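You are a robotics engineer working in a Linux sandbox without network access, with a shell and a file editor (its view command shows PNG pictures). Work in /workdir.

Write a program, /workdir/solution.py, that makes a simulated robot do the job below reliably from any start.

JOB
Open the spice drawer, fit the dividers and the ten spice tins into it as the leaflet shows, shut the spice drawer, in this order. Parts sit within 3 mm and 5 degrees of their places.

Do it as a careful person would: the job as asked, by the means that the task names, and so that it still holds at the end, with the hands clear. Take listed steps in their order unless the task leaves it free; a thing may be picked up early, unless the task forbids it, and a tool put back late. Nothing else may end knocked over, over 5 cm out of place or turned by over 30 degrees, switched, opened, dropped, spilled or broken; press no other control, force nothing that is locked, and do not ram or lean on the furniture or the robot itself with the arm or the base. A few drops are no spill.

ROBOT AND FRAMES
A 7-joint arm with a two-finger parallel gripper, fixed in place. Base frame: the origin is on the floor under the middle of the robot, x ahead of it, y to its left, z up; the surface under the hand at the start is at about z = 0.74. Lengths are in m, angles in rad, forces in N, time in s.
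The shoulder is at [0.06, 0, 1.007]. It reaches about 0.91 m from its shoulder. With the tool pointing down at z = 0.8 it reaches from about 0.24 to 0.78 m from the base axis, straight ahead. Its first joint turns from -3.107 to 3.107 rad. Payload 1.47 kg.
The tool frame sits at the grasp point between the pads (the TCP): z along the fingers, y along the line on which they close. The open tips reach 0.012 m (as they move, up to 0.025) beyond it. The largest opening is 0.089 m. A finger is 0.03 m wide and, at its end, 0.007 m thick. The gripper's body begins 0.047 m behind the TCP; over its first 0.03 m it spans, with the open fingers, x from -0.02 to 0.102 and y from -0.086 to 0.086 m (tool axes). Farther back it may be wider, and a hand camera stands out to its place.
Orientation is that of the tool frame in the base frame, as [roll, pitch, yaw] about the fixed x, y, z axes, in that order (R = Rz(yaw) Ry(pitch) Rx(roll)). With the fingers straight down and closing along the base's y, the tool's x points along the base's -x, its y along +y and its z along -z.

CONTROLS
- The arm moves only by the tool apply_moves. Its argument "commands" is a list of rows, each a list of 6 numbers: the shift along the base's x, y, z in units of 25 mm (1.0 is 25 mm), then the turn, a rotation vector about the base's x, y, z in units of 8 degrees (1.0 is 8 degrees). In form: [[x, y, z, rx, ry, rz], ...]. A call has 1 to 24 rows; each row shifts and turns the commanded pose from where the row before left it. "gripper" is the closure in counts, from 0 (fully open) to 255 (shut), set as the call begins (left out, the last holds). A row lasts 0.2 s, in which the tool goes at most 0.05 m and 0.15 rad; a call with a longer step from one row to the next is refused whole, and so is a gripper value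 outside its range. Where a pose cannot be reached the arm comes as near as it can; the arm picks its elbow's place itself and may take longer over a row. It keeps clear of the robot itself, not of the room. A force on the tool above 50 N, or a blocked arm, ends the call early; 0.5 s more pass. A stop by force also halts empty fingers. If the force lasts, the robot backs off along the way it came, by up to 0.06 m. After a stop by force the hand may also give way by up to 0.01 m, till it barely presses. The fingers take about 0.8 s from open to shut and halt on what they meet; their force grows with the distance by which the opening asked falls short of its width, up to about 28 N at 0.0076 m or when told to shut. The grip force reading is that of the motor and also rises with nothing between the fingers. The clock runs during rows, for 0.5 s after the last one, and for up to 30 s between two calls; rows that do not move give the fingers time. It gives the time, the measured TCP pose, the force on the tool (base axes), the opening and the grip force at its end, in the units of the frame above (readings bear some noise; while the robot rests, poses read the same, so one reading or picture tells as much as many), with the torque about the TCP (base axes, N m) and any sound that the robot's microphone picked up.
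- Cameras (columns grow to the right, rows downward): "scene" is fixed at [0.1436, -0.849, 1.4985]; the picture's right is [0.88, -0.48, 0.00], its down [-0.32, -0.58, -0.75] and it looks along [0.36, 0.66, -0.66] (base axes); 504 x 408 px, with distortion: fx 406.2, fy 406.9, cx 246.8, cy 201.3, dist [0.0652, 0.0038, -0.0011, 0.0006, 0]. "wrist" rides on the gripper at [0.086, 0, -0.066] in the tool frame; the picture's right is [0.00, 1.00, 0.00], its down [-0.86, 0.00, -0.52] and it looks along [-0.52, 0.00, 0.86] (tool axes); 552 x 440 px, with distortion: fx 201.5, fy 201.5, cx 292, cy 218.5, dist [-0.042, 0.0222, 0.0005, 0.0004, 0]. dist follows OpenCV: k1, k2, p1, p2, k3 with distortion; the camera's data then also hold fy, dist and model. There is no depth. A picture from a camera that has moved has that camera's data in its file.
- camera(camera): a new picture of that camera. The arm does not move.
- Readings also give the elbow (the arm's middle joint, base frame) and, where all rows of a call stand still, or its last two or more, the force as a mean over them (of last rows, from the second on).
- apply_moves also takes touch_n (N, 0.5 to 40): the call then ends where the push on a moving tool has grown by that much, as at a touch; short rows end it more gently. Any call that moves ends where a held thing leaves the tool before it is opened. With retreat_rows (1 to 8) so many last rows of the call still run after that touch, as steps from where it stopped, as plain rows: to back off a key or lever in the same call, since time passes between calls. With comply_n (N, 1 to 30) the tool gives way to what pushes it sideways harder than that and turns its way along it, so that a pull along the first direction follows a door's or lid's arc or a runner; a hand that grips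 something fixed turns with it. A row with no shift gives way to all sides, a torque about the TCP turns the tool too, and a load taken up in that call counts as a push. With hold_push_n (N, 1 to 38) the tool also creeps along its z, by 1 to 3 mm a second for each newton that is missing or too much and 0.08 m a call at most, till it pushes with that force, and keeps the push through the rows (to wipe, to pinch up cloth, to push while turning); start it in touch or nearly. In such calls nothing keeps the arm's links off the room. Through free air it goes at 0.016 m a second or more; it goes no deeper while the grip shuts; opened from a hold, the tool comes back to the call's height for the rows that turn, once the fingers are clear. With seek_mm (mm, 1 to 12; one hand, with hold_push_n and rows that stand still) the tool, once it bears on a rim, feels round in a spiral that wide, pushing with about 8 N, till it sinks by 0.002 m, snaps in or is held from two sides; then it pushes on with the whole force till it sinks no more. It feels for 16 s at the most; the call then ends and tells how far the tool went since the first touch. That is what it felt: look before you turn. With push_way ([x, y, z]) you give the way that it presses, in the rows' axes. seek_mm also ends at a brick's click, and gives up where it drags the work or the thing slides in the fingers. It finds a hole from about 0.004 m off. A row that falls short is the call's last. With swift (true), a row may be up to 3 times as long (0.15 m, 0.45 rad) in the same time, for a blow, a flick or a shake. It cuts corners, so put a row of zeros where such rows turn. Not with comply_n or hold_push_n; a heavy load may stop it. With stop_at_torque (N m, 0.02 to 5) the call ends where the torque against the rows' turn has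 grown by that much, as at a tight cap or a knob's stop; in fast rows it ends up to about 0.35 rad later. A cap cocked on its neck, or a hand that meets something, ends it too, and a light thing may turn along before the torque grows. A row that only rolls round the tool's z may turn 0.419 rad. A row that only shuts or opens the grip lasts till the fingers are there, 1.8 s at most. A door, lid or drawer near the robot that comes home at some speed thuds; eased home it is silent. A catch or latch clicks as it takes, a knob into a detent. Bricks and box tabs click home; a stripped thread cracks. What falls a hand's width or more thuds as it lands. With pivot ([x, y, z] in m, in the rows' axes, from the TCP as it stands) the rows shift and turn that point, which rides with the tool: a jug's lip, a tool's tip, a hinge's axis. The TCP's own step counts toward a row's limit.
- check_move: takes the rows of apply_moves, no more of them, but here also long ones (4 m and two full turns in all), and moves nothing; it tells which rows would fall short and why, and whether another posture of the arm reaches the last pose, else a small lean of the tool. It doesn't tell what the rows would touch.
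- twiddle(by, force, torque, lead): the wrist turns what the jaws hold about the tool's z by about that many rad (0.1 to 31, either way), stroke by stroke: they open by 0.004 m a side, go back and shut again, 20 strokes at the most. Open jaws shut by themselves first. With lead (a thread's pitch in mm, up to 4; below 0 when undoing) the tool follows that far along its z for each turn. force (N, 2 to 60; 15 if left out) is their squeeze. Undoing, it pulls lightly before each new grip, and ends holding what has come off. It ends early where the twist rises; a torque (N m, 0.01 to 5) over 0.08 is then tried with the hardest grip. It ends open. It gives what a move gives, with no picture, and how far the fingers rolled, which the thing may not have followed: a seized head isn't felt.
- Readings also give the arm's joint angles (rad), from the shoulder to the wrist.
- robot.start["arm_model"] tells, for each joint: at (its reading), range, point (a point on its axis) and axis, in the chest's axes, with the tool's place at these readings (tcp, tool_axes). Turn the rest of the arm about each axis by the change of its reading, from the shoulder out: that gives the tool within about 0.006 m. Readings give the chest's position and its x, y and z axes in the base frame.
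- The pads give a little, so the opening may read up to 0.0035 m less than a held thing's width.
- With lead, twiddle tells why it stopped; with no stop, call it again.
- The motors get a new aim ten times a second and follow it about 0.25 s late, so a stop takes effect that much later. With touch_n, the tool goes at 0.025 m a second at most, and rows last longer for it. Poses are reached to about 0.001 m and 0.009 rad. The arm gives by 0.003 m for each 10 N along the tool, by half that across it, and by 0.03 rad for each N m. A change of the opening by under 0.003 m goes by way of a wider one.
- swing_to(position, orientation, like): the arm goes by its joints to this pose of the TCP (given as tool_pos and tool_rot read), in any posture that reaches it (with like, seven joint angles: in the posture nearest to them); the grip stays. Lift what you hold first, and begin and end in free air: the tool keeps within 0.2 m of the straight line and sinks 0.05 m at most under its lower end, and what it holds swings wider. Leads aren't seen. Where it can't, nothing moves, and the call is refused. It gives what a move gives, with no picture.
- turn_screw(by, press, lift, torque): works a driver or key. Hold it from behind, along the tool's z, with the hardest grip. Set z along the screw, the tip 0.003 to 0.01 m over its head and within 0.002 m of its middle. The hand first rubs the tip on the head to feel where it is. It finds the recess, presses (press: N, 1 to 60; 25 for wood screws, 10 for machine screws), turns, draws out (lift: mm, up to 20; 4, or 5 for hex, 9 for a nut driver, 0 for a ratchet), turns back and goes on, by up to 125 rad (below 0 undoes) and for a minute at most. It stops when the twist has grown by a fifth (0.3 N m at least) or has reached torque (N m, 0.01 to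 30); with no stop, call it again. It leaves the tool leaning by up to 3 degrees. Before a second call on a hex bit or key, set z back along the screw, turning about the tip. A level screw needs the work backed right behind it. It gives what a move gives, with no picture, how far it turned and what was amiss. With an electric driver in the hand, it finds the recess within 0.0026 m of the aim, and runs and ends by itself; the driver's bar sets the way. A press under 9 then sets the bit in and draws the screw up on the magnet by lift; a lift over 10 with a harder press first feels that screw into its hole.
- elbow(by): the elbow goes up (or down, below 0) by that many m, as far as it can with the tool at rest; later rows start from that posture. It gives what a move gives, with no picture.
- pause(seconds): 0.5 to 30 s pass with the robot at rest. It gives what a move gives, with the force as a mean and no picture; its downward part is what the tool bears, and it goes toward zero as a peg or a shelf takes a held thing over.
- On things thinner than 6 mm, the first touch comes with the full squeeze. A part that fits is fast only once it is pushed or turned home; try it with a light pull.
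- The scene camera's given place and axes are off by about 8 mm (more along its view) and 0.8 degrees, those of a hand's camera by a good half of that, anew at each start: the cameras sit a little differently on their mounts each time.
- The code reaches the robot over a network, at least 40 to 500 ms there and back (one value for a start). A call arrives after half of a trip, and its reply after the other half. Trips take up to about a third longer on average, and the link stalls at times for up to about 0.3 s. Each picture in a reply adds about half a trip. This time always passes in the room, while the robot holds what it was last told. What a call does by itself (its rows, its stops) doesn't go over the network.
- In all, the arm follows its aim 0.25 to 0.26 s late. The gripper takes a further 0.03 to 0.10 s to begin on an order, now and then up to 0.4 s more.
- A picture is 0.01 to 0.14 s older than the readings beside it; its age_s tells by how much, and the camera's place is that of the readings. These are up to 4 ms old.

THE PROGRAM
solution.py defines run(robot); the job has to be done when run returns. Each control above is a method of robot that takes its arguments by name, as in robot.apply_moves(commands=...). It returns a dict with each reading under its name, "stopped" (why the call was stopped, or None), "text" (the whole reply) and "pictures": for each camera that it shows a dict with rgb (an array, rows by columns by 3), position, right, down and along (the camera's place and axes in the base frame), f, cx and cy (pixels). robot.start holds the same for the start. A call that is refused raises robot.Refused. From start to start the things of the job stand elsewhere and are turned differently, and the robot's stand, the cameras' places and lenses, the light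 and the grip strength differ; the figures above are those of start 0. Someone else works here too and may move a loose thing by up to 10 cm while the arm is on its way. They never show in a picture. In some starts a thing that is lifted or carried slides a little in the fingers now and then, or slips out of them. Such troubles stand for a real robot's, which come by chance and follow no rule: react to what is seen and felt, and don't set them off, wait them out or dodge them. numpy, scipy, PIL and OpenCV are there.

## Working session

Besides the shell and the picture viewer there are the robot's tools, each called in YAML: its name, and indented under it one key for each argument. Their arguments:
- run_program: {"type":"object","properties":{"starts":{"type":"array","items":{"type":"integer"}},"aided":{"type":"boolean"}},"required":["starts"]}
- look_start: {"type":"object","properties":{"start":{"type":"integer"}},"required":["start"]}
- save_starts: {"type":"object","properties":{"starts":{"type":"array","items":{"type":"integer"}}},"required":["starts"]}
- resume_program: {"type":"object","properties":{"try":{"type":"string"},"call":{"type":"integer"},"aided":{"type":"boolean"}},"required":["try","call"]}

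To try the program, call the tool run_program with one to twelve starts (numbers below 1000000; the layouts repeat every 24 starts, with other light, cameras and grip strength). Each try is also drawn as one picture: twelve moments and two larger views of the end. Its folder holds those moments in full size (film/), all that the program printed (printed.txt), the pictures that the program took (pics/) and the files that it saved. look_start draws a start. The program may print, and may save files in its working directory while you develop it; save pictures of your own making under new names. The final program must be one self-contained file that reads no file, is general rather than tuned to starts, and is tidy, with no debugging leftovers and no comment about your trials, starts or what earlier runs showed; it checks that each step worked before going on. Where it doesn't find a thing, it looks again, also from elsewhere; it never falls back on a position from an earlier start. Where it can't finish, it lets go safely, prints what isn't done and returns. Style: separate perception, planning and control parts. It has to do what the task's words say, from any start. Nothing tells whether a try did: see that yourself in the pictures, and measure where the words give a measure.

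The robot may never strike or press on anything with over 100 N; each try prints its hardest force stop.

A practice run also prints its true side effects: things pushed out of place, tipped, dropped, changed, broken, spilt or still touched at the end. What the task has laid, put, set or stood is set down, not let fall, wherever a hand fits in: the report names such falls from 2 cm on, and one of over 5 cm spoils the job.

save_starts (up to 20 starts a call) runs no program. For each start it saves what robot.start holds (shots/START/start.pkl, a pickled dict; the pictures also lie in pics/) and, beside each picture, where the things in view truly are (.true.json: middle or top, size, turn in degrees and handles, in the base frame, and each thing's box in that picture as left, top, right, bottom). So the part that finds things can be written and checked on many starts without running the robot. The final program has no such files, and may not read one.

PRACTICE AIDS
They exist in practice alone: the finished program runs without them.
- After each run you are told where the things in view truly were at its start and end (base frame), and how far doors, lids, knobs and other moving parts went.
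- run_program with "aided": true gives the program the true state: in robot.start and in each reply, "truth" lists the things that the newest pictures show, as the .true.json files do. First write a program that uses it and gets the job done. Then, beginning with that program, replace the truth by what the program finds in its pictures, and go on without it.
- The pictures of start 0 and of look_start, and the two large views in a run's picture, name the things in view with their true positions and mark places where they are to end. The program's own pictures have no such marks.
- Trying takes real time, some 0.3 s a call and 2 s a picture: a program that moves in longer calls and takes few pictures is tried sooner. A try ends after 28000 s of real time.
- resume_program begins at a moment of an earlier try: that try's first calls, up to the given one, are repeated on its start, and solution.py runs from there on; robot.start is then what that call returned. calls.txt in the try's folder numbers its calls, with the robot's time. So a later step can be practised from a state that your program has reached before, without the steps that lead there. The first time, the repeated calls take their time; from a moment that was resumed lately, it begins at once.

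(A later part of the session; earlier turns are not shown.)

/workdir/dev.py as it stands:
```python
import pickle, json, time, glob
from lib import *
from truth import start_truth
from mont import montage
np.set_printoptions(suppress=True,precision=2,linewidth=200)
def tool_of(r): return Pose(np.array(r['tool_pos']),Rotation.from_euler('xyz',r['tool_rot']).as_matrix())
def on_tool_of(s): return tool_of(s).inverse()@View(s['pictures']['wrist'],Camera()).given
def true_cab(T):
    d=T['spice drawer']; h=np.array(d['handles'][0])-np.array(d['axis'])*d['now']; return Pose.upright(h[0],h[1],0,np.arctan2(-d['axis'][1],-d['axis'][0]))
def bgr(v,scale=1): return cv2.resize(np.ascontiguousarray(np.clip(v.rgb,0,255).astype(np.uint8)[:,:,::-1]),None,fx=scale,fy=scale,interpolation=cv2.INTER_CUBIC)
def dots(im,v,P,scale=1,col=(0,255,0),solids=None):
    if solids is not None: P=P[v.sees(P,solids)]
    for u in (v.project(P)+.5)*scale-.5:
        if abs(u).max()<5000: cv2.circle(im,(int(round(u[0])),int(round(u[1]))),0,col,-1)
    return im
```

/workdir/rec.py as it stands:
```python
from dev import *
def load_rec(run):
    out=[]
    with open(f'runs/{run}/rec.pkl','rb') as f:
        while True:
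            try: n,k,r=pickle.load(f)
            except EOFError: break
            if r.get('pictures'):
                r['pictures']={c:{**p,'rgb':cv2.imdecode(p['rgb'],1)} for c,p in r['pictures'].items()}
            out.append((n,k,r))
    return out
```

```bash
cd /workdir; sed -n '/> open_drawer/,$p' runs/009_start46/dev.txt | grep -v "measure_slide 16\|check_slide" | cut -c1-200 | sed 's/stopped in row/r/; s/the force.*//'
```

```text
> open_drawer  #33
  > slide_drawer 0.1750 #33
    #35 t75 to [552.7  80.  895.2] err [ 3.2  0.9 -0.7] [ 0.1 -0.  -0.1] F[0.7, -0.4, 0.3] T[0.0, 0.04, -0.03] w36.4 q3 -0.08 q7 -1.17 
    > take P[552.7  80.  805.2]y89.9 0.0140 0.0360 0.0020 #35
      #36 t76 to [552.7  80.  835.2] err [ 0.4 -0.8 -1.6] [ 0.1 -0.  -0.2] F[0.0, -1.5, 0.5] T[0.06, 0.09, 0.02] w36.4 q3 -0.14 q7 -0.99 
      #37 t78 to [552.7  80.  805.2] err [-2.8 -0.1 -0.9] [ 0.1  0.1 -0. ] F[0.2, -0.7, 0.3] T[0.03, 0.03, -0.05] w36.4 q3 -0.26 q7 -0.89 
      #38 t79 to [552.7  80.  805.2] err [-1.1  0.7 -0. ] [ 0.1  0.1 -0.1] F[-0.1, -0.2, -0.4] T[-0.02, -0.01, 0.0] w36.4 q3 -0.24 q7 -0.89 
    < take True
    #40 t85 to [385.4  80.5 805.2] err [58.7  0.3  0.6] [-0.1 -0.4  0. ] F[-0.2, -2.8, 7.5] T[0.28, 0.0, 0.14] w14.5 q3 -1.47 q7 -0.02 spice drawer in tool [-0.6 74.2 64.2] tilt None STOP stopped in r
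    #41 t87 to [373.4  80.5 805.2] err [63.6  0.3  0.9] [-0.3 -0.3  0. ] F[-1.7, -1.0, 0.3] T[0.05, -0.13, -0.07] w14.5 q3 -1.41 q7 -0.01 spice drawer in tool [-0.5 74.3 64.3] tilt None STOP stopped i
    #43 t90 to [437.   80.5 895.4] err [-2.7 -1.3  2.8] [ 0.2 -0.   0. ] F[-0.2, 0.6, -0.3] T[-0.01, 0.0, -0.01] w36.2 q3 -0.97 q7 -0.47 
  > slide_drawer 0.1750 #43
    #44 t90 to [437.3  80.2 895.2] err [0.5 0.5 0.2] [ 0.2 -0.1 -0. ] F[0.8, 0.3, 0.3] T[-0.01, 0.01, 0.0] w36.2 q3 -0.98 q7 -0.46 
    > take P[437.3  80.2 805.2]y89.9 0.0140 0.0360 0.0020 #44
      #45 t92 to [437.3  80.2 835.2] err [-0.1  2.7 -1.6] [ 0.1 -0.1 -0.1] F[0.2, 0.1, -0.8] T[-0.02, 0.01, -0.01] w36.2 q3 -1.21 q7 -0.24 
      #46 t92 to [437.3  80.2 835.2] err [ 0.6  0.6 -0.7] [ 0.2 -0.1 -0. ] F[-0.2, -0.4, -0.9] T[0.0, -0.03, -0.01] w36.2 q3 -1.21 q7 -0.25 
      #47 t94 to [437.3  80.2 805.2] err [ 3.5  0.8 -0.7] [ 0.1 -0.1 -0. ] F[0.5, 1.2, -0.1] T[-0.04, 0.02, -0.05] w36.2 q3 -1.44 q7 -0.02 
      #48 t95 to [437.3  80.2 805.2] err [1.1 0.  0.6] [ 0.2 -0.1 -0. ] F[0.4, -0.1, -0.8] T[0.01, 0.01, -0.01] w36.2 q3 -1.42 q7 -0.02 
    < take True
    #50 t99 to [386.   80.3 805.4] err [-1.  0.  0.] [-0.1 -0.3 -0. ] F[2.5, 0.5, 2.8] T[-0.14, -0.22, 0.06] w14.8 q3 -1.13 q7 0.01 spice drawer in tool [-0.1 73.7 63.3] tilt None 
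    #51 t102 to [374.   80.3 805.4] err [ 4.4 -0.1 -0.1] [-0.  -0.2  0.1] F[0.4, 0.4, 0.3] T[-0.11, 0.02, -0.14] w14.8 q3 -1.11 q7 -0.00 spice drawer in tool [-0.2 74.4 63.3] tilt None STOP stopped in
    #53 t104 to [378.4  80.3 895.4] err [ 0.3 -0.2 -5.2] [-0. -0. -0.] F[0.6, -0.3, 0.3] T[-0.01, 0.0, -0.03] w36.3 q3 -0.80 q7 -0.46 
  > look_from -0.0700 -0.0300 0.9400 -1.5708 #53
    #54 t106 to [486.1  50.1 940. ] err [-2.2 -1.1  5.9] [0.2 0.1 0.1] F[-0.2, -0.7, 0.1] T[0.0, -0.02, 0.0] w88.5 q3 -1.28 q7 -1.03 
  > look_from -0.0900 0.0000 0.9300 3.1416 #55
    #56 t110 to [466.2  80.1 930. ] err [ 0.2  2.8 -1.7] [-0.1  0.  -0. ] F[0.1, 0.3, 0.2] T[-0.02, 0.0, -0.04] w88.5 q3 -1.01 q7 0.41 
  > look_from -0.0700 0.0300 0.9400 1.5708 #57
    #58 t114 to [486.2 110.1 940. ] err [ 1.1 -0.6  0.2] [-0.2 -0.1  0.1] F[-0.7, -0.8, -0.3] T[0.0, 0.01, 0.0] w88.5 q3 -0.76 q7 1.88 
  = calibrate P[556.2  80.6   0. ]y0.2 slide 175.6 sup 0.85 cam [ 0.8  1.  -6.   5.2 -3.7 -4.9] true [([[0.381, 0.08, 0.798]], 0.175)] (1.6s)
> fit_dividers  #59
  > fit_divider 0 #59
    > take_divider 4 #59
      #60 t119 to [484.5 528.9 856.7] err [ 1.8 -2.1 -0.6] [0.1 0.2 0.1] F[-0.6, 0.6, -0.8] T[0.01, 0.03, 0.01] w28.4 q3 -0.35 q7 0.82 
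      > spot_rack . P[479.2 445.    0. ]y-3.6 #61
        = locate_rack P[478.7 443.7   0. ]y-3.5 0.64 (0.8s)
      < spot_rack True
      = fit_standing_divider moved [-7.9  0.4  0. ] -0.0 sup 0.99 err[-8.1  0.4  0. ] (0.1s)
    > take_divider 4 #61
      #62 t121 to [483.8 527.5 856.7] err [ 0.6 -0.1  0.2] [ 0.2  0.  -0. ] F[1.2, 0.2, 0.9] T[-0.03, 0.0, 0.04] w28.4 q3 -0.35 q7 0.82 
      > spot_rack . P[478.7 443.7   0. ]y-3.5 #63
        = locate_rack P[478.6 443.5   0. ]y-3.5 0.65 (0.8s)
      < spot_rack True
      = fit_standing_divider moved [0.2 0.4 0. ] 0.0 sup 0.96 err[-0.1 -0.3  0. ] (0.1s)
      > take P[483.9 527.7 796.7]y-3.5 0.0060 0.0280 #63
        #64 t123 to [483.9 527.7 826.7] err [-0.5 -2.5 -1.4] [ 0.1  0.2 -0. ] F[-0.1, -0.7, -1.0] T[0.0, -0.03, 0.0] w28.4 q3 -0.34 q7 0.81 
        #65 t124 to [483.9 527.7 826.7] err [0.8 0.8 0.3] [ 0.2  0.  -0. ] F[0.3, 1.0, 1.2] T[-0.06, 0.03, 0.0] w28.4 q3 -0.34 q7 0.82 
        #66 t126 to [483.9 527.7 796.7] err [-2.   1.4  1.5] [ 0.2  0.  -0. ] F[0.0, 0.0, 0.3] T[0.0, 0.02, 0.02] w28.4 q3 -0.32 q7 0.81 
        #67 t127 to [483.9 527.7 796.7] err [0.5 0.8 0. ] [ 0.2  0.  -0. ] F[-0.6, -1.2, -0.4] T[0.01, 0.0, -0.03] w28.4 q3 -0.32 q7 0.81 
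      < take True
    < take_divider P[-0.3  0.8 28.7]y180.0
    #69 t129 to [484.  527.9 821.7] err [1.  1.1 0.7] [ 0.2  0.  -0. ] F[0.1, -0.6, -0.6] T[0.01, 0.02, 0.01] w6.1 q3 -0.33 q7 0.82 long divider in tool [ 0.   0.1 28.4] tilt 0 
    > insert_divider 0 P[-0.3  0.8 28.7]y180.0 #69
      #70 t134 to [505.8  80.  894.7] err [ 0.6 -1.1 -0.3] [0.2 0.  0.1] F[-0.1, -0.4, -0.6] T[0.02, 0.01, 0.0] w6.1 q3 -0.82 q7 1.70 long divider in tool [ 0.   0.4 28.4] tilt 0 
      > see_held_divider P[-0.3  0.8 28.7]y180.0 0.3130 #70
        = fit_held moved [-0.5 -0.9  0.8] [ 0.  -0.6  0.1] sup 1.00 err[ 0.7 -0.3  0.9] (0.1s)
          = measure_slide 175.62 sup 0.85 n 271 true [0.175] (0.1s)
      < see_held_divider P[ 0.1 -0.1 27.9]y179.9
      #72 t136 to [504.9  80.8 860.4] err [ 1.4 -0.  -0.1] [ 0.2  0.  -0.2] F[-0.2, 0.3, -0.4] T[0.01, -0.02, -0.03] w6.1 q3 -0.91 q7 1.64 long divider in tool [ 0.6  0.3 28.3] tilt 1 
      #73 t138 to [504.9  80.8 852.4] err [-0.1  0.7  4.3] [ 0.3 -0.1 -0.2] F[-0.5, -0.9, -1.5] T[0.03, -0.05, -0.04] w6.1 q3 -0.91 q7 1.63 long divider in tool [ 0.4 -0.1 28.7] tilt 0 STOP stopped in
      > caught_end P[ 0.1 -0.1 27.9]y179.9 #73
        #74 t139 to [505.1  80.9 855.7] err [-1.3  0.4 -0.5] [ 0.2  0.  -0.1] F[-0.4, -0.1, -0.2] T[-0.02, 0.0, -0.02] w6.1 q3 -0.91 q7 1.63 long divider in tool [ 0.2 -0.2 28.2] tilt 0 
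      < caught_end .
      #75 t140 to [504.7  81.  860.4] err [-0.4  0.6  0.3] [ 0.2 -0.1 -0.2] F[-0.7, 0.2, 0.0] T[0.01, 0.02, -0.01] w6.1 q3 -0.91 q7 1.64 long divider in tool [ 0.5  0.4 28.7] tilt 0 
      #76 t140 to [504.9  81.7 860.4] err [ 0.6 -0.1  0. ] [ 0.2  0.  -0.2] F[0.7, 0.4, -0.6] T[0.0, 0.0, 0.02] w6.1 q3 -0.91 q7 1.64 long divider in tool [ 0.4  0.5 28.4] tilt 1 
      #77 t142 to [504.9  81.7 852.4] err [0.5 0.6 5.5] [ 0.4 -0.1 -0.2] F[-0.4, -0.4, 0.0] T[0.06, 0.01, 0.02] w6.1 q3 -0.90 q7 1.63 long divider in tool [ 0.2  0.5 28.9] tilt 0 STOP r 7
      > caught_end P[ 0.1 -0.1 27.9]y179.9 #77
        #78 t143 to [505.   81.8 856.9] err [0.6 0.5 1. ] [ 0.2  0.2 -0.2] F[-0.1, 0.1, 1.6] T[0.38, -0.01, -0.01] w6.1 q3 -0.90 q7 1.63 long divider in tool [ 0.2 -0.4 28.9] tilt 0 
      < caught_end .
      #79 t144 to [505.2  81.9 860.4] err [-0.2  0.3 -1.2] [-0.4  0.3 -0. ] F[0.1, -0.1, 0.1] T[0.05, 0.0, 0.01] w6.1 q3 -0.90 q7 1.65 long divider in tool [-0.3 -0.1 28.2] tilt 1 
      #80 t145 to [504.9  80.8 860.4] err [ 0.7  0.6 -0.3] [-0.3  0.2 -0.2] F[0.4, 0.3, 0.2] T[0.03, 0.0, -0.01] w6.1 q3 -0.91 q7 1.65 long divider in tool [-0.1 -0.4 29.1] tilt 1 
      #81 t148 to [504.9  80.8 852.4] err [-0.3 -0.8  1.8] [-0.3 -0.2 -0.1] F[0.7, 0.6, 0.6] T[-0.08, -0.03, 0.02] w6.1 q3 -0.90 q7 1.64 long divider in tool [ 0.5 -0.2 29.2] tilt 1 STOP stopped in ro
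      > caught_end P[ 0.1 -0.1 27.9]y179.9 #81
        #82 t148 to [504.9  80.7 853.2] err [ 0.2 -0.6  0.5] [-0.3  0.1 -0.2] F[-0.2, 0.4, 3.0] T[-0.33, 0.04, -0.06] w6.1 q3 -0.90 q7 1.64 long divider in tool [ 0.6  0.1 28.7] tilt 1 
      < caught_end .
      #83 t149 to [504.9  80.7 860.4] err [-1.6 -0.5  0. ] [ 0.3  0.1 -0.1] F[-0.3, -0.5, -1.0] T[0.01, 0.0, -0.02] w6.1 q3 -0.91 q7 1.64 long divider in tool [ 0.  -0.7 28.4] tilt 1 
      #84 t150 to [504.9  81.7 860.4] err [ 0.7 -0.2 -0.1] [ 0.1  0.  -0.1] F[0.5, 1.0, -0.7] T[0.0, 0.01, 0.03] w6.1 q3 -0.90 q7 1.64 long divider in tool [ 0.2  0.6 28.3] tilt 1 
      #85 t152 to [504.9  81.7 852.4] err [-0.  -0.4  5.4] [ 0.2 -0.2 -0.1] F[-0.2, -0.7, -0.9] T[0.0, 0.04, 0.01] w6.1 q3 -0.90 q7 1.64 long divider in tool [ 0.1  0.1 28.8] tilt 1 STOP stopped in ro
      > caught_end P[ 0.1 -0.1 27.9]y179.9 #85
        #86 t152 to [505.   81.7 856.8] err [ 0.7 -0.2  0.4] [-0.1  0.2 -0.2] F[0.1, -1.5, 0.4] T[0.01, -0.01, 0.04] w6.1 q3 -0.90 q7 1.63 long divider in tool [ 0.2 -0.3 28.2] tilt 1 
      < caught_end .
      #87 t153 to [505.1  81.6 860.4] err [ 0.8 -0.1 -0.2] [-0.1  0.2 -0.1] F[-0.3, -0.5, -0.3] T[0.04, -0.01, 0.01] w6.1 q3 -0.90 q7 1.64 long divider in tool [ 0.2 -0.1 29.2] tilt 1 
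      #88 t154 to [504.9  80.8 860.4] err [ 1.6 -0.2  0.7] [-0.   0.2 -0.2] F[-0.6, 0.1, -0.9] T[-0.03, 0.01, 0.0] w6.1 q3 -0.90 q7 1.64 long divider in tool [ 0.3  0.5 29.1] tilt 1 
      #89 t157 to [504.9  80.8 852.4] err [ 0.3 -0.  -1.6] [-0.   0.2 -0.1] F[0.2, -0.9, -0.9] T[-0.03, 0.03, -0.01] w6.1 q3 -0.89 q7 1.62 long divider in tool [-0.5  0.2 28.8] tilt 1 
      #90 t161 to [504.9  80.8 804.9] err [0.9 0.2 5.9] [ 0.5  0.1 -0.1] F[0.4, -0.8, 0.6] T[-0.02, -0.02, -0.02] w6.1 q3 -0.81 q7 1.51 long divider in tool [-0.1 -0.2 28.8] tilt 0 STOP r
      #91 t162 to [504.9  80.8 804.9] err [0.9 0.2 5.9] [ 0.4 -0.1 -0.1] F[0.8, -0.4, 0.4] T[0.2, -0.04, 0.09] w6.1 q3 -0.81 q7 1.52 long divider in tool [-0.1 -0.1 28.8] tilt 0 STOP r 2:
    < insert_divider True
    #93 t164 to [505.2  80.9 880.8] err [1.  1.4 1.4] [-0.1  0.   0. ] F[-0.1, 0.5, -0.5] T[0.0, -0.01, 0.03] w18.1 q3 -0.90 q7 1.70 
    > divider_seated 0 #93
      = fit_standing_divider moved [ 0.3 -1.3  0. ] -0.0 sup 1.00 err[ 0.4 -0.3  0. ] (0.1s)
    < divider_seated True
  > fit_divider 1 #94
    > take_divider 3 #94
      #95 t168 to [450.2 487.3 856.7] err [ 1.6 -0.8  1.6] [-0.1 -0.2  0.3] F[0.1, 0.3, 0.4] T[0.01, -0.01, 0.0] w28.0 q3 -0.37 q7 0.80 
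      > spot_rack . P[478.6 443.5   0. ]y-3.5 #96
        = locate_rack P[478.9 443.6   0. ]y-3.5 0.63 (0.8s)
      < spot_rack True
      = fit_standing_divider moved [-0.   0.3  0. ] -0.0 sup 1.00 err[-0.5 -0.2  0. ] (0.1s)
      > take P[450.5 487.8 796.7]y-3.5 0.0060 0.0280 #96
        #97 t170 to [450.5 487.8 826.7] err [-0.3 -0.3 -0.5] [-0.1 -0.1  0.2] F[-0.1, -0.7, -0.4] T[-0.01, 0.0, 0.0] w28.0 q3 -0.35 q7 0.80 
        #98 t172 to [450.5 487.8 796.7] err [0.8 0.3 1.6] [-0.1 -0.2  0.2] F[-0.1, -0.2, 0.3] T[-0.01, 0.02, 0.02] w28.0 q3 -0.34 q7 0.79 
      < take True
    < take_divider P[31.7  0.5 30.1]y180.0
    #100 t175 to [450.8 487.9 822.3] err [-0.8 -0.6 -0.8] [-0.1 -0.2  0.3] F[-0.5, 0.2, -0.3] T[0.02, 0.02, 0.0] w5.7 q3 -0.34 q7 0.80 short divider in tool [30.9 -0.5 29.6] tilt 0 
    > insert_divider 1 P[31.7  0.5 30.1]y180.0 #100
      #101 t179 to [472.9 177.1 896. ] err [-1.2  0.5  0.6] [ 0.2  0.  -0.2] F[0.0, 0.3, 0.0] T[-0.01, -0.02, 0.01] w5.7 q3 -0.56 q7 0.40 short divider in tool [30.2 -0.4 29.7] tilt 0 
      > see_held_divider P[31.7  0.5 30.1]y180.0 0.1210 #101
        = fit_held moved [ 1.  -0.7  2.6] [0.  1.5 0.1] sup 1.00 err[ 0.5 -0.2  2. ] (0.1s)
          = measure_slide 175.15 sup 0.84 n 225 true [0.1746] (0.1s)
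          = measure_slide 159.88 sup 0.42 n 225 true [0.1746] (0.1s)
      < see_held_divider P[30.7 -0.2 27.5]y179.9
place [505.2 176.7 782. ]
      #103 t181 to [474.3 177.1 861.5] err [-2.1  1.2 -1.3] [ 0.2  0.  -0.2] F[-0.6, 0.3, -0.7] T[-0.03, 0.02, 0.01] w5.7 q3 -0.55 q7 0.36 short divider in tool [30.7  0.3 29.3] tilt 0 
      #104 t183 to [474.3 177.1 846.5] err [0.2 1.2 9.6] [ 0.2  0.  -0.2] F[-0.2, 0.0, -0.4] T[0.04, -0.01, -0.03] w5.7 q3 -0.55 q7 0.35 short divider in tool [30.4  0.3 30.2] tilt 0 STOP stopped in r
      > caught_end P[31.7  0.5 30.1]y180.0 #104
        #105 t184 to [473.8 177.7 855.1] err [ 0.9  0.8 -0.3] [ 0.1  0.1 -0.2] F[-0.1, 0.2, 0.7] T[-0.05, 0.01, 0.01] w5.7 q3 -0.55 q7 0.34 short divider in tool [30.2  0.5 29.9] tilt 0 
      < caught_end .
RESULT 1.0 True ends [array([ 65.2,  97.7, 806.1]), array([186.2,  97.3, 806.1])] [-1. -0.  0.] [-0.1, 0.2, 0.7] [-0.05, 0.01, 0.01]
      {'centre': [0.473, 0.08, 0.781], 'handles': [[0.381, 0.08, 0.798]], 'now': 0.175}
      {'centre': [0.506, 0.081, 0.782], 'tilt': 0, 'foot_top_z': [0.762, 0.802]}
      {'centre': [0.505, 0.178, 0.825], 'tilt': 0, 'foot_top_z': [0.805, 0.845]}
      #106 t185 to [474.  177.9 861.5] err [-0.2  0.1 -1. ] [ 0.1 -0.  -0.2] F[0.1, 0.3, -1.2] T[0.01, 0.0, -0.01] w5.7 q3 -0.55 q7 0.35 short divider in tool [31.1  0.  29.6] tilt 0 
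      #107 t186 to [475.3 177.1 861.5] err [ 0.2 -0.4 -0.8] [-0.2 -0.1  0.2] F[-0.4, -0.4, -0.5] T[0.02, 0.02, 0.04] w5.7 q3 -0.55 q7 0.35 short divider in tool [30.4 -0.2 29.9] tilt 0 
      #108 t188 to [475.3 177.1 846.5] err [0.9 0.2 9.4] [-0.1 -0.1  0.2] F[0.3, 0.5, -0.9] T[-0.03, 0.04, -0.01] w5.7 q3 -0.55 q7 0.34 short divider in tool [30.6  0.4 30.1] tilt 0 STOP stopped in ro
      > caught_end P[31.7  0.5 30.1]y180.0 #108
        #109 t189 to [475.5 177.1 854.9] err [ 0.8 -0.5  1.2] [-0.1 -0.1  0.2] F[-1.0, 0.4, 0.4] T[0.03, -0.01, 0.04] w5.7 q3 -0.55 q7 0.34 short divider in tool [30.6 -0.3 29.3] tilt 0 
      < caught_end .
RESULT 2.0 True ends [array([ 66.9,  96.3, 805.9]), array([187.9,  96.7, 806. ])] [1. 0. 0.] [-1.0, 0.4, 0.4] [0.03, -0.01, 0.04]
      {'centre': [0.473, 0.08, 0.781], 'handles': [[0.381, 0.08, 0.798]], 'now': 0.1746}
      {'centre': [0.506, 0.081, 0.782], 'tilt': 0, 'foot_top_z': [0.762, 0.802]}
      {'centre': [0.507, 0.177, 0.827], 'tilt': 0, 'foot_top_z': [0.806, 0.847]}
      #110 t189 to [475.7 177.  861.5] err [ 0.4 -1.   1. ] [-0.1 -0.   0. ] F[0.0, 0.6, -0.1] T[0.03, 0.0, 0.0] w5.7 q3 -0.55 q7 0.35 short divider in tool [30.8  0.  29.7] tilt 0 
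      #111 t190 to [473.3 177.1 861.5] err [-0.2  0.1  0.7] [-0.1 -0.1  0.2] F[0.0, -0.3, -0.9] T[0.01, 0.01, 0.01] w5.7 q3 -0.55 q7 0.36 short divider in tool [30.8  0.3 29.4] tilt 0 
      #112 t192 to [473.3 177.1 846.5] err [ 0.6  0.4 10.8] [-0.1 -0.1  0.1] F[1.3, -0.1, 0.2] T[0.0, -0.04, 0.01] w5.7 q3 -0.54 q7 0.35 short divider in tool [31.  -0.5 29.5] tilt 0 STOP stopped in r
      > caught_end P[31.7  0.5 30.1]y180.0 #112
        #113 t193 to [473.4 177.2 856.3] err [ 0.1 -0.1  1.4] [-0.1 -0.2  0.1] F[2.0, 0.1, 0.4] T[0.01, -0.05, -0.02] w5.7 q3 -0.54 q7 0.35 short divider in tool [30.3  0.1 29.9] tilt 0 
      < caught_end .
RESULT 0 True ends [array([ 64.6,  96.5, 807.3]), array([185.6,  96.7, 807.4])] [-1. -0. -0.] [2.0, 0.1, 0.4] [0.01, -0.05, -0.02]
      {'centre': [0.473, 0.08, 0.781], 'handles': [[0.381, 0.08, 0.798]], 'now': 0.1746}
      {'centre': [0.506, 0.081, 0.782], 'tilt': 0, 'foot_top_z': [0.762, 0.802]}
      {'centre': [0.504, 0.177, 0.828], 'tilt': 0, 'foot_top_z': [0.808, 0.848]}
      #114 t194 to [473.4 177.2 861.5] err [-0.1 -1.1  0. ] [-0.1  0.1  0.1] F[0.2, 0.1, 0.0] T[0.0, -0.02, 0.0] w5.7 q3 -0.54 q7 0.36 short divider in tool [30.6  0.1 29.6] tilt 0 
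      #115 t195 to [472.3 177.1 861.5] err [ 0.6 -0.3 -0.7] [-0.1 -0.1  0.2] F[-0.4, -0.2, -0.4] T[0.02, 0.03, -0.01] w5.7 q3 -0.54 q7 0.36 short divider in tool [31.  -0.1 30. ] tilt 0 
< truncated lines 144-168 >
...True ends [array([ 67.2,  95.9, 805.7]), array([188.2,  96.3, 805.8])] [1. 0. 0.] [-0.4, -0.4, 0.2] [-0.03, -0.01, 0.0]
      {'centre': [0.474, 0.08, 0.781], 'handles': [[0.382, 0.08, 0.798]], 'now': 0.174}
      {'centre': [0.507, 0.081, 0.782], 'tilt': 0, 'foot_top_z': [0.762, 0.802]}
      {'centre': [0.507, 0.177, 0.825], 'tilt': 0, 'foot_top_z': [0.805, 0.845]}
      #126 t208 to [476.4 177.1 861.5] err [0.1 0.2 0.3] [-0.1 -0.   0.1] F[0.1, 0.2, -0.1] T[-0.03, 0.03, 0.0] w5.7 q3 -0.53 q7 0.35 short divider in tool [30.4 -0.6 30. ] tilt 0 
      #127 t208 to [477.3 177.1 861.5] err [0.2 0.4 0.3] [-0.1  0.1  0.2] F[-0.5, -0.3, 0.0] T[-0.01, 0.0, -0.01] w5.7 q3 -0.53 q7 0.35 short divider in tool [30.4 -0.4 29.9] tilt 0 
      #128 t210 to [477.3 177.1 846.5] err [ 0.5 -0.7 10.3] [-0.1 -0.1  0.1] F[-0.2, -0.5, 0.1] T[0.01, 0.0, -0.01] w5.7 q3 -0.53 q7 0.34 short divider in tool [31.1 -0.6 30. ] tilt 0 STOP stopped in 
      > caught_end P[31.7  0.5 30.1]y180.0 #128
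        #129 t211 to [477.4 177.  855.8] err [ 1.3 -0.4  0.8] [-0.2 -0.2  0.1] F[-2.2, -0.5, 2.3] T[-0.04, -0.1, -0.04] w5.7 q3 -0.53 q7 0.34 short divider in tool [30.1 -0.4 29.8] tilt 0 
      < caught_end .
RESULT 4 True ends [array([ 68.5,  95.4, 806.8]), array([189.5,  95.6, 806.9])] [1. 0. 0.] [-2.2, -0.5, 2.3] [-0.04, -0.1, -0.04]
      {'centre': [0.475, 0.08, 0.781], 'handles': [[0.383, 0.08, 0.798]], 'now': 0.173}
      {'centre': [0.508, 0.081, 0.782], 'tilt': 0, 'foot_top_z': [0.762, 0.802]}
      {'centre': [0.509, 0.177, 0.827], 'tilt': 0, 'foot_top_z': [0.807, 0.848]}
      #130 t212 to [477.4 177.  861.5] err [-0.2 -0.8  0.7] [-0.1 -0.1  0.2] F[0.3, 0.1, -1.0] T[-0.02, -0.05, -0.02] w5.7 q3 -0.53 q7 0.35 short divider in tool [30.7  0.3 29.4] tilt 0 
      #131 t214 to [473.3 177.1 896. ] err [0.1 1.8 1.2] [-0.   0.1  0. ] F[-0.3, -0.1, -0.8] T[0.01, 0.0, 0.04] w5.7 q3 -0.52 q7 0.40 short divider in tool [30.5 -0.  30.3] tilt 0 
      > see_held_divider P[31.7  0.5 30.1]y180.0 0.1210 #131
        = fit_held moved [ 1.2 -0.7  2.4] [0.  1.4 0.1] sup 1.00 err[ 0.6 -0.4  2.6] (0.1s)
          = measure_slide 173.44 sup 0.82 n 225 true [0.173] (0.1s)
          = measure_slide 173.43 sup 0.82 n 225 true [0.173] (0.1s)
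      < see_held_divider P[30.6 -0.2 27.7]y179.9
      #133 t216 to [476.9 176.5 860.8] err [2.  2.  0.4] [-0.  -0.3  0.1] F[0.5, 0.3, -0.7] T[-0.02, 0.03, 0.01] w5.7 q3 -0.52 q7 0.33 short divider in tool [30.6 -0.4 29.7] tilt 1 
      #134 t218 to [476.9 176.5 852.8] err [-0.1 -1.   3.7] [-0.  -0.2  0. ] F[-0.1, -0.4, 0.4] T[0.0, -0.01, 0.02] w5.7 q3 -0.52 q7 0.33 short divider in tool [30.7  0.5 30. ] tilt 1 STOP stopped in 
      > caught_end P[30.6 -0.2 27.7]y179.9 #134
        #135 t219 to [477.2 176.5 855.3] err [-0.1 -0.9  0.8] [ 0.1 -0.2  0. ] F[1.1, 0.3, 1.4] T[0.0, 0.07, -0.01] w5.7 q3 -0.51 q7 0.32 short divider in tool [30.4  0.7 29.6] tilt 1 
      < caught_end .
      #136 t220 to [477.2 176.3 860.2] err [-0.7 -1.   0. ] [ 0.1 -0.1  0. ] F[0.6, -0.1, -0.3] T[0.02, -0.03, 0.0] w5.7 q3 -0.52 q7 0.33 short divider in tool [31.   0.4 29.6] tilt 1 
      #137 t221 to [477.8 176.5 860.8] err [-0.  -0.8  0.4] [-0.  -0.2  0. ] F[-0.4, -0.1, 0.6] T[-0.02, 0.02, -0.02] w5.7 q3 -0.51 q7 0.33 short divider in tool [30.7 -0.3 29.7] tilt 1 
      #138 t223 to [477.8 176.5 852.8] err [-0.6 -0.4  3.2] [-0.  -0.2  0. ] F[0.9, -0.2, 0.0] T[-0.01, -0.02, 0.0] w5.7 q3 -0.51 q7 0.33 short divider in tool [30.3  0.1 29.5] tilt 1 STOP stopped in 
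      > caught_end P[30.6 -0.2 27.7]y179.9 #138
        #139 t224 to [477.7 176.4 855. ] err [-0.9 -1.5  1.1] [ 0.1 -0.2  0. ] F[0.7, 0.2, 1.2] T[0.02, 0.0, 0.0] w5.7 q3 -0.51 q7 0.32 short divider in tool [30.7 -0.  29.6] tilt 1 
      < caught_end .
      #140 t225 to [477.3 175.8 860.2] err [-0.5 -0.5 -0.2] [ 0.1 -0.1  0. ] F[-0.2, -0.2, 0.2] T[-0.03, 0.0, 0.02] w5.7 q3 -0.51 q7 0.33 short divider in tool [30.7  0.4 29.5] tilt 1 
      #141 t226 to [478.7 176.5 860.8] err [-0.6  0.6  0.3] [-0.  -0.2  0. ] F[0.8, -0.8, -0.2] T[0.02, -0.01, -0.03] w5.7 q3 -0.51 q7 0.33 short divider in tool [30.4  0.1 29.6] tilt 1 
      #142 t229 to [478.7 176.5 852.8] err [-0.2  0.1  1. ] [-0.  -0.2  0. ] F[0.4, 0.7, 0.6] T[-0.01, -0.06, -0.02] w5.7 q3 -0.51 q7 0.32 short divider in tool [31.  -0.4 29.2] tilt 1 STOP stopped in
      > caught_end P[30.6 -0.2 27.7]y179.9 #142
        #143 t230 to [478.7 176.5 852.8] err [-0.3  0.1  1. ] [-0.  -0.2  0. ] F[-0.4, -0.1, 0.2] T[0.01, 0.0, 0.01] w5.7 q3 -0.51 q7 0.32 short divider in tool [31.1 -0.4 29.2] tilt 1 
      < caught_end .
      #144 t230 to [478.6 176.5 860.2] err [-1.  -0.1  0.3] [-0.  0.  0.] F[-0.4, 0.0, 0.9] T[-0.02, -0.02, -0.02] w5.7 q3 -0.51 q7 0.33 short divider in tool [31.   0.4 29.9] tilt 1 
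      #145 t231 to [477.8 176.5 860.8] err [ 0.2 -0.4  0.6] [-0.1  0.1  0.1] F[0.2, -0.2, 0.0] T[-0.02, 0.0, 0.01] w5.7 q3 -0.51 q7 0.33 short divider in tool [30.7  0.1 29.7] tilt 1 
      #146 t234 to [477.8 176.5 852.8] err [ 0.8 -0.2  1.2] [-0.1  0.1  0.1] F[0.2, 1.0, -0.6] T[0.04, 0.0, -0.02] w5.7 q3 -0.50 q7 0.32 short divider in tool [31.1  0.3 29.3] tilt 1 
      #147 t238 to [477.8 176.5 805.3] err [0.3 0.1 6.5] [-0.  -0.4 -0.2] F[-0.6, -0.1, 1.7] T[0.05, -0.12, 0.02] w5.7 q3 -0.47 q7 0.27 short divider in tool [31.3 -0.4 29.4] tilt 0 STOP stopped in ro
      #148 t239 to [477.8 176.5 805.3] err [0.3 0.3 6.4] [-0.3 -0.4 -0.1] F[0.0, -3.8, 1.2] T[0.0, -0.17, 0.04] w5.7 q3 -0.47 q7 0.28 short divider in tool [31.3 -0.4 29.3] tilt 0 STOP r 
    < insert_divider True
    #150 t241 to [477.9 176.5 881.7] err [ 0.8  1.  -4. ] [-0.   0.2 -0.2] F[0.6, -0.4, -0.3] T[-0.01, 0.0, 0.01] w17.6 q3 -0.49 q7 0.35 
    > divider_seated 1 #150
      = fit_standing_divider moved [-1.2 -0.1  0. ] -0.0 sup 0.97 err[-0.9 -0.2  0. ] (0.1s)
    < divider_seated True
  > fit_divider 2 #151
    > take_divider 2 #151
      #152 t244 to [448.  445.5 856.7] err [-2.4  0.6  1.5] [0.2 0.1 0. ] F[0.3, 0.0, 0.4] T[-0.03, -0.02, -0.02] w28.2 q3 -0.29 q7 0.81 
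      > spot_rack . P[478.9 443.6   0. ]y-3.5 #153
        = locate_rack P[478.8 443.7   0. ]y-3.5 0.75 (0.7s)
      < spot_rack True
      = fit_standing_divider moved [-0.2  0.2  0. ] -0.1 sup 0.95 err[-0.4 -0.1  0. ] (0.1s)
      > take P[447.6 445.9 796.7]y-3.6 0.0060 0.0280 #153
        #154 t246 to [447.6 445.9 826.7] err [-0.5 -1.1  0.7] [0.2 0.1 0. ] F[0.4, 0.8, -0.2] T[0.01, 0.01, 0.0] w28.2 q3 -0.28 q7 0.79 
        #155 t248 to [447.6 445.9 796.7] err [ 1.4  1.2 -1. ] [0.2 0.1 0.1] F[0.0, 0.4, -0.1] T[0.02, 0.04, 0.01] w28.2 q3 -0.26 q7 0.78 
        #156 t248 to [447.6 445.9 796.7] err [ 0.5  1.1 -0.9] [0.2 0.1 0.1] F[0.2, 1.1, -1.1] T[0.0, 0.01, 0.03] w28.2 q3 -0.26 q7 0.78 
      < take True
    < take_divider P[29.8  0.8 28.5]y180.0
    #158 t251 to [447.8 446.2 821.4] err [-0.4 -0.7  1.9] [-0.1 -0.  -0. ] F[-0.1, 1.0, -0.6] T[0.02, 0.03, 0.02] w6.3 q3 -0.27 q7 0.80 short divider in tool [30.6 -0.4 28.3] tilt 0 
    > insert_divider 2 P[29.8  0.8 28.5]y180.0 #158
      #159 t255 to [477.3 113.2 894.4] err [ 1.1 -2.8  2. ] [-0.1  0.2 -0.3] F[-0.4, 0.1, -0.5] T[0.0, 0.0, 0.02] w6.3 q3 -0.49 q7 0.28 short divider in tool [30.7  0.3 28.3] tilt 0 
      > see_held_divider P[29.8  0.8 28.5]y180.0 0.1210 #159
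        = fit_held moved [-0.5 -0.9  1.9] [0.  1.2 0. ] sup 1.00 err[0.  0.2 1.8] (0.1s)
          = measure_slide 172.41 sup 0.96 n 267 true [0.1717] (0.1s)
      < see_held_divider P[30.3 -0.1 26.6]y180.0
      #161 t257 to [478.4 112.3 859.7] err [-0.1 -1.8 -0.5] [-0.   0.3  0.1] F[-0.7, 0.3, -0.6] T[0.0, 0.0, 0.04] w6.3 q3 -0.48 q7 0.22 short divider in tool [30.4 -0.4 28.4] tilt 1 
      #162 t260 to [478.4 112.3 851.7] err [0.4 0.1 3. ] [-0.   0.2  0.1] F[0.3, 0.4, 0.3] T[0.02, -0.01, 0.02] w6.3 q3 -0.48 q7 0.21 short divider in tool [30.9 -0.5 29. ] tilt 1 STOP r 
      > caught_end P[30.3 -0.1 26.6]y180.0 #162
        #163 t261 to [478.5 112.1 853.7] err [0.5 0.7 0.7] [-0.   0.2  0.1] F[1.3, -1.2, 1.4] T[-0.06, 0.04, -0.02] w6.3 q3 -0.48 q7 0.22 short divider in tool [30.7 -0.1 28.7] tilt 1 
      < caught_end .
      #164 t261 to [478.6 112.2 859.1] err [-1.   0.5 -1.1] [-0.   0.3  0.2] F[0.2, 0.3, -0.3] T[0.03, 0.0, 0.01] w6.3 q3 -0.48 q7 0.22 short divider in tool [30.1 -0.1 28.3] tilt 1 
      #165 t262 to [479.3 112.3 859.7] err [-0.4  0.9 -0.4] [-0.   0.2  0.1] F[0.1, 0.6, 0.4] T[0.03, 0.0, 0.0] w6.3 q3 -0.48 q7 0.22 short divider in tool [30.8  0.3 28.6] tilt 1 
      #166 t264 to [479.3 112.3 851.7] err [0.8 1.3 5.5] [-0.   0.3  0.2] F[-1.4, 1.0, -0.1] T[0.03, 0.04, -0.01] w6.3 q3 -0.48 q7 0.22 short divider in tool [30.6 -0.2 28.4] tilt 2 STOP stopped in ro
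      > caught_end P[30.3 -0.1 26.6]y180.0 #166
        #167 t265 to [479.5 112.8 856.2] err [0.5 0.8 1. ] [-0.   0.2  0.1] F[0.4, -0.3, -0.6] T[0.02, 0.05, 0.01] w6.3 q3 -0.48 q7 0.22 short divider in tool [30.7 -0.3 28.4] tilt 1 
      < caught_end .
      #168 t265 to [479.6 113.  859.5] err [0.5 0.4 0. ] [-0.   0.1  0.1] F[0.0, 1.3, -0.5] T[0.0, 0.05, -0.04] w6.3 q3 -0.48 q7 0.22 short divider in tool [30.6  0.5 28.8] tilt 1 
      #169 t266 to [480.2 112.3 859.7] err [ 0.2  0.1 -0.3] [-0.   0.2  0.1] F[-0.9, -0.4, -0.6] T[-0.01, 0.0, 0.01] w6.3 q3 -0.48 q7 0.22 short divider in tool [30.3 -0.5 28.7] tilt 1 
      #170 t268 to [480.2 112.3 851.7] err [ 1.  -0.4  6.4] [-0.   0.2 -0.2] F[-0.1, 0.6, -0.8] T[-0.01, -0.02, 0.0] w6.3 q3 -0.48 q7 0.22 short divider in tool [30.5 -0.1 28.4] tilt 1 STOP stopped in
      > caught_end P[30.3 -0.1 26.6]y180.0 #170
        #171 t268 to [480.4 112.2 857.1] err [0.3 0.5 0.1] [-0.   0.  -0.3] F[0.0, -0.5, 1.1] T[-0.01, -0.03, -0.04] w6.3 q3 -0.48 q7 0.23 short divider in tool [30.9 -0.4 28.6] tilt 1 
      < caught_end .
      #172 t269 to [480.5 112.3 860.1] err [ 0.2  0.3 -0.8] [ 0.1  0.2 -0.2] F[-0.2, 0.7, 0.2] T[-0.02, 0.06, 0.0] w6.3 q3 -0.48 q7 0.22 short divider in tool [31.  -0.4 28.6] tilt 1 
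      #173 t270 to [481.1 112.3 859.7] err [-0.5  0.2 -0.6] [ 0.1  0.2 -0.3] F[-0.4, -0.3, 0.0] T[-0.03, -0.01, 0.0] w6.3 q3 -0.48 q7 0.23 short divider in tool [30.1 -0.5 28.4] tilt 1 
      #174 t272 to [481.1 112.3 851.7] err [-0.4  0.5  5.2] [ 0.1  0.2 -0.3] F[-0.6, -0.3, -0.2] T[0.0, 0.02, 0.01] w6.3 q3 -0.48 q7 0.22 short divider in tool [30.  -0.2 28.2] tilt 1 STOP stopped in 
      > caught_end P[30.3 -0.1 26.6]y180.0 #174
        #175 t272 to [481.  112.4 855.9] err [-0.1  0.1 -0.1] [ 0.1 -0.1  0.2] F[-0.6, -0.2, -0.5] T[0.02, 0.01, -0.02] w6.3 q3 -0.48 q7 0.21 short divider in tool [30.6 -0.3 28.3] tilt 1 
      < caught_end .
      #176 t273 to [481.  112.4 859.1] err [-0.  -0.2  0.3] [ 0.2 -0.2  0.3] F[-0.1, 0.4, -0.9] T[0.01, 0.0, -0.03] w6.3 q3 -0.48 q7 0.22 short divider in tool [30.4  0.5 27.9] tilt 1 
      #177 t274 to [480.2 112.3 859.7] err [ 0.6 -0.3  0.7] [ 0.2 -0.2  0.2] F[0.0, -0.2, -0.1] T[0.01, -0.01, 0.02] w6.3 q3 -0.48 q7 0.22 short divider in tool [30.6  0.3 27.9] tilt 1 
      #178 t277 to [480.2 112.3 851.7] err [-0.7  0.2  0.8] [ 0.2 -0.2  0.2] F[0.4, 0.4, -0.4] T[0.0, 0.01, 0.01] w6.3 q3 -0.47 q7 0.21 short divider in tool [31.  -0.2 28. ] tilt 1 
      #179 t281 to [480.2 112.3 804.2] err [0.2 0.3 6.3] [ 0.  -0.5  0. ] F[0.7, -0.4, 0.2] T[0.0, -0.05, -0.01] w6.3 q3 -0.45 q7 0.16 short divider in tool [30.9 -0.3 28.2] tilt 0 STOP r
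      #180 t282 to [480.2 112.3 804.2] err [0.2 0.2 6.3] [-0.2 -0.5  0. ] F[1.5, 0.3, 0.5] T[0.02, -0.16, -0.02] w6.3 q3 -0.45 q7 0.17 short divider in tool [30.9  0.5 28.2] tilt 0 STOP r
    < insert_divider True
    #182 t284 to [480.2 112.3 880.5] err [-2.1 -0.6 -0.1] [-0.  -0.1  0. ] F[0.5, 0.1, -0.8] T[0.01, -0.01, 0.0] w18.1 q3 -0.46 q7 0.25 
    > divider_seated 2 #182
      = fit_standing_divider moved [2.7 0.  0. ] 0.1 sup 0.97 err[-5.5  0.4  0. ] (0.1s)
    < divider_seated True
  > fit_divider 3 #183
    > take_divider 1 #183
      #184 t287 to [445.3 403.7 856.7] err [-2.2  2.   0.6] [-0.   0.2  0.1] F[0.4, 0.4, -0.3] T[0.0, -0.01, 0.0] w28.1 q3 -0.23 q7 0.79 
      > spot_rack . P[478.8 443.7   0. ]y-3.5 #185
        = locate_rack P[478.7 443.3   0. ]y-3.4 0.71 (0.7s)
      < spot_rack True
      = fit_standing_divider moved [-0.   0.3  0. ] 0.1 sup 0.95 err[ 0.2 -0.3  0. ] (0.1s)
      > take P[445.2 403.5 796.7]y-3.3 0.0060 0.0280 #185
        #186 t289 to [445.2 403.5 826.7] err [ 1.1  1.9 -0.6] [-0.1  0.2 -0. ] F[-0.2, 0.0, 0.7] T[0.01, 0.0, 0.01] w28.1 q3 -0.21 q7 0.78 
        #187 t291 to [445.2 403.5 796.7] err [ 1.1  1.2 -0.1] [-0.   0.2 -0. ] F[-0.4, -0.1, 0.9] T[0.0, 0.02, 0.0] w28.1 q3 -0.20 q7 0.77 
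        #188 t292 to [445.2 403.5 796.7] err [ 1.6 -0.4 -0.8] [-0.   0.2 -0. ] F[0.5, 0.3, 0.6] T[0.01, 0.0, -0.01] w28.1 q3 -0.20 q7 0.77 
        #189 t292 to [445.2 403.5 796.7] err [ 0.7 -0.6 -0.9] [-0.   0.2 -0. ] F[0.3, 0.5, 0.7] T[0.02, 0.02, 0.0] w28.1 q3 -0.20 q7 0.77 
      < take True
    < take_divider P[30.3 -0.5 27.7]y-180.0
    #191 t295 to [445.4 403.3 821.5] err [-1.  -1.9 -1.4] [-0.1  0.2 -0. ] F[-0.1, 0.5, -0.1] T[0.04, -0.01, 0.05] w6.0 q3 -0.21 q7 0.78 short divider in tool [30.7 -0.5 28. ] tilt 0 
    > insert_divider 3 P[30.3 -0.5 27.7]y-180.0 #191
      #192 t299 to [478.2  47.6 893.8] err [-0.7  0.7  0.1] [-0.2 -0.2 -0.2] F[0.3, 0.0, -0.3] T[-0.01, 0.02, 0.04] w6.0 q3 -0.48 q7 0.15 short divider in tool [30.5  0.2 27.9] tilt 0 
      > see_held_divider P[30.3 -0.5 27.7]y-180.0 0.1210 #192
        = fit_held moved [-0.1  0.4  1.6] [-0.   0.9  0. ] sup 1.00 err[0.4 0.  2.1] (0.1s)
          = measure_slide 170.47 sup 0.89 n 277 true [0.1697] (0.1s)
          = measure_slide 170.47 sup 0.89 n 276 true [0.1697] (0.1s)
      < see_held_divider P[30.4 -0.1 26.1]y180.0
      #194 t301 to [480.4  48.1 859.2] err [-0.5 -0.2  0.8] [ 0.1 -0.4 -0.2] F[0.5, 0.0, -0.5] T[0.01, -0.02, 0.01] w6.0 q3 -0.48 q7 0.10 short divider in tool [30.4 -0.1 27.6] tilt 1 
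      #195 t304 to [480.4  48.1 851.2] err [ 0.7 -1.2 -0.1] [-0.   0.1 -0.2] F[0.2, -0.7, -0.6] T[-0.02, 0.03, -0.01] w6.0 q3 -0.48 q7 0.09 short divider in tool [30.5 -0.1 27.5] tilt 1 
      #196 t308 to [480.4  48.1 803.7] err [ 1.3 -0.5  6.1] [ 0.  -0.5 -0.2] F[1.9, 1.3, 0.3] T[0.04, -0.05, 0.0] w6.0 q3 -0.54 q7 0.02 short divider in tool [30.6 -0.4 27.5] tilt 0 STOP stopped in ro
      #197 t309 to [480.4  48.1 803.7] err [ 1.7 -0.4  6.3] [-0.2 -0.3 -0.2] F[0.1, 0.3, 1.4] T[0.03, -0.15, -0.02] w6.0 q3 -0.54 q7 0.02 short divider in tool [30.3 -0.4 27.6] tilt 0 STOP stopped in 
    < insert_divider True
    #199 t311 to [481.1  47.9 880.1] err [ 0.2 -2.2 -1.4] [ 0.2  0.3 -0.1] F[0.2, 0.5, -0.4] T[0.0, 0.02, 0.01] w17.9 q3 -0.55 q7 0.11 
    > divider_seated 3 #199
      = fit_standing_divider moved [3.4 0.3 0. ] -0.1 sup 0.93 err[-5. -0.  0.] (0.1s)
    < divider_seated False
> withdraw  #200
  #201 t313 to [ 481.3   45.7 1030. ] err [-2.   0.   0.4] [0. 0. 0.] F[0.4, 0.1, -0.8] T[-0.03, 0.04, 0.0] w17.9 q3 -0.48 q7 0.18 
```

```bash
cd /workdir && grep -A3 RESULT runs/009_start46/dev.txt | cut -c1-170; cat > t23.py <<'EOF'
from rec import *
R=load_rec('009_start46')
ims=[]
for i,box in ((55,(100,60,460,300)),(57,(100,60,460,300)),(59,(100,60,460,300)),(200,(100,30,460,270))):
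    p=R[i][2]['pictures']['wrist']['rgb'][box[1]:box[3],box[0]:box[2],::-1].astype(np.float32)
    p=np.clip((p/np.percentile(p,98))**0.9*255,0,255).astype(np.uint8)
    ims.append(cv2.resize(p,None,fx=2.6,fy=2.6,interpolation=cv2.INTER_CUBIC))
cv2.imwrite('m1.png',np.vstack([np.hstack(ims[:2]),np.hstack(ims[2:])]))
EOF
python t23.py
```

```text
RESULT 1.0 True ends [array([ 65.2,  97.7, 806.1]), array([186.2,  97.3, 806.1])] [-1. -0.  0.] [-0.1, 0.2, 0.7] [-0.05, 0.01, 0.01]
      {'centre': [0.473, 0.08, 0.781], 'handles': [[0.381, 0.08, 0.798]], 'now': 0.175}
      {'centre': [0.506, 0.081, 0.782], 'tilt': 0, 'foot_top_z': [0.762, 0.802]}
      {'centre': [0.505, 0.178, 0.825], 'tilt': 0, 'foot_top_z': [0.805, 0.845]}
--
RESULT 2.0 True ends [array([ 66.9,  96.3, 805.9]), array([187.9,  96.7, 806. ])] [1. 0. 0.] [-1.0, 0.4, 0.4] [0.03, -0.01, 0.04]
      {'centre': [0.473, 0.08, 0.781], 'handles': [[0.381, 0.08, 0.798]], 'now': 0.1746}
      {'centre': [0.506, 0.081, 0.782], 'tilt': 0, 'foot_top_z': [0.762, 0.802]}
      {'centre': [0.507, 0.177, 0.827], 'tilt': 0, 'foot_top_z': [0.806, 0.847]}
--
RESULT 0 True ends [array([ 64.6,  96.5, 807.3]), array([185.6,  96.7, 807.4])] [-1. -0. -0.] [2.0, 0.1, 0.4] [0.01, -0.05, -0.02]
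      {'centre': [0.473, 0.08, 0.781], 'handles': [[0.381, 0.08, 0.798]], 'now': 0.1746}
      {'centre': [0.506, 0.081, 0.782], 'tilt': 0, 'foot_top_z': [0.762, 0.802]}
      {'centre': [0.504, 0.177, 0.828], 'tilt': 0, 'foot_top_z': [0.808, 0.848]}
--
RESULT -1 True ends [array([ 63.5,  96.8, 808. ]), array([184.5,  97.2, 808.1])] [-1. -0. -0.] [0.6, 1.1, 2.0] [-0.01, -0.02, -0.01]
      {'centre': [0.473, 0.08, 0.781], 'handles': [[0.381, 0.08, 0.798]], 'now': 0.1746}
      {'centre': [0.506, 0.081, 0.782], 'tilt': 0, 'foot_top_z': [0.762, 0.802]}
      {'centre': [0.503, 0.178, 0.828], 'tilt': 0, 'foot_top_z': [0.808, 0.848]}
--
RESULT -2 True ends [array([ 61.1,  95.6, 807.8]), array([182.1,  96. , 807.9])] [-1. -0. -0.] [0.9, 0.8, -0.2] [-0.02, -0.01, 0.0]
      {'centre': [0.473, 0.08, 0.781], 'handles': [[0.381, 0.08, 0.798]], 'now': 0.1746}
      {'centre': [0.506, 0.081, 0.782], 'tilt': 0, 'foot_top_z': [0.762, 0.802]}
      {'centre': [0.502, 0.177, 0.828], 'tilt': 0, 'foot_top_z': [0.808, 0.848]}
--
RESULT 3 True ends [array([ 67.2,  95.9, 805.7]), array([188.2,  96.3, 805.8])] [1. 0. 0.] [-0.4, -0.4, 0.2] [-0.03, -0.01, 0.0]
      {'centre': [0.474, 0.08, 0.781], 'handles': [[0.382, 0.08, 0.798]], 'now': 0.174}
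      {'centre': [0.507, 0.081, 0.782], 'tilt': 0, 'foot_top_z': [0.762, 0.802]}
      {'centre': [0.507, 0.177, 0.825], 'tilt': 0, 'foot_top_z': [0.805, 0.845]}
--
RESULT 4 True ends [array([ 68.5,  95.4, 806.8]), array([189.5,  95.6, 806.9])] [1. 0. 0.] [-2.2, -0.5, 2.3] [-0.04, -0.1, -0.04]
      {'centre': [0.475, 0.08, 0.781], 'handles': [[0.383, 0.08, 0.798]], 'now': 0.173}
      {'centre': [0.508, 0.081, 0.782], 'tilt': 0, 'foot_top_z': [0.762, 0.802]}
      {'centre': [0.509, 0.177, 0.827], 'tilt': 0, 'foot_top_z': [0.807, 0.848]}
```

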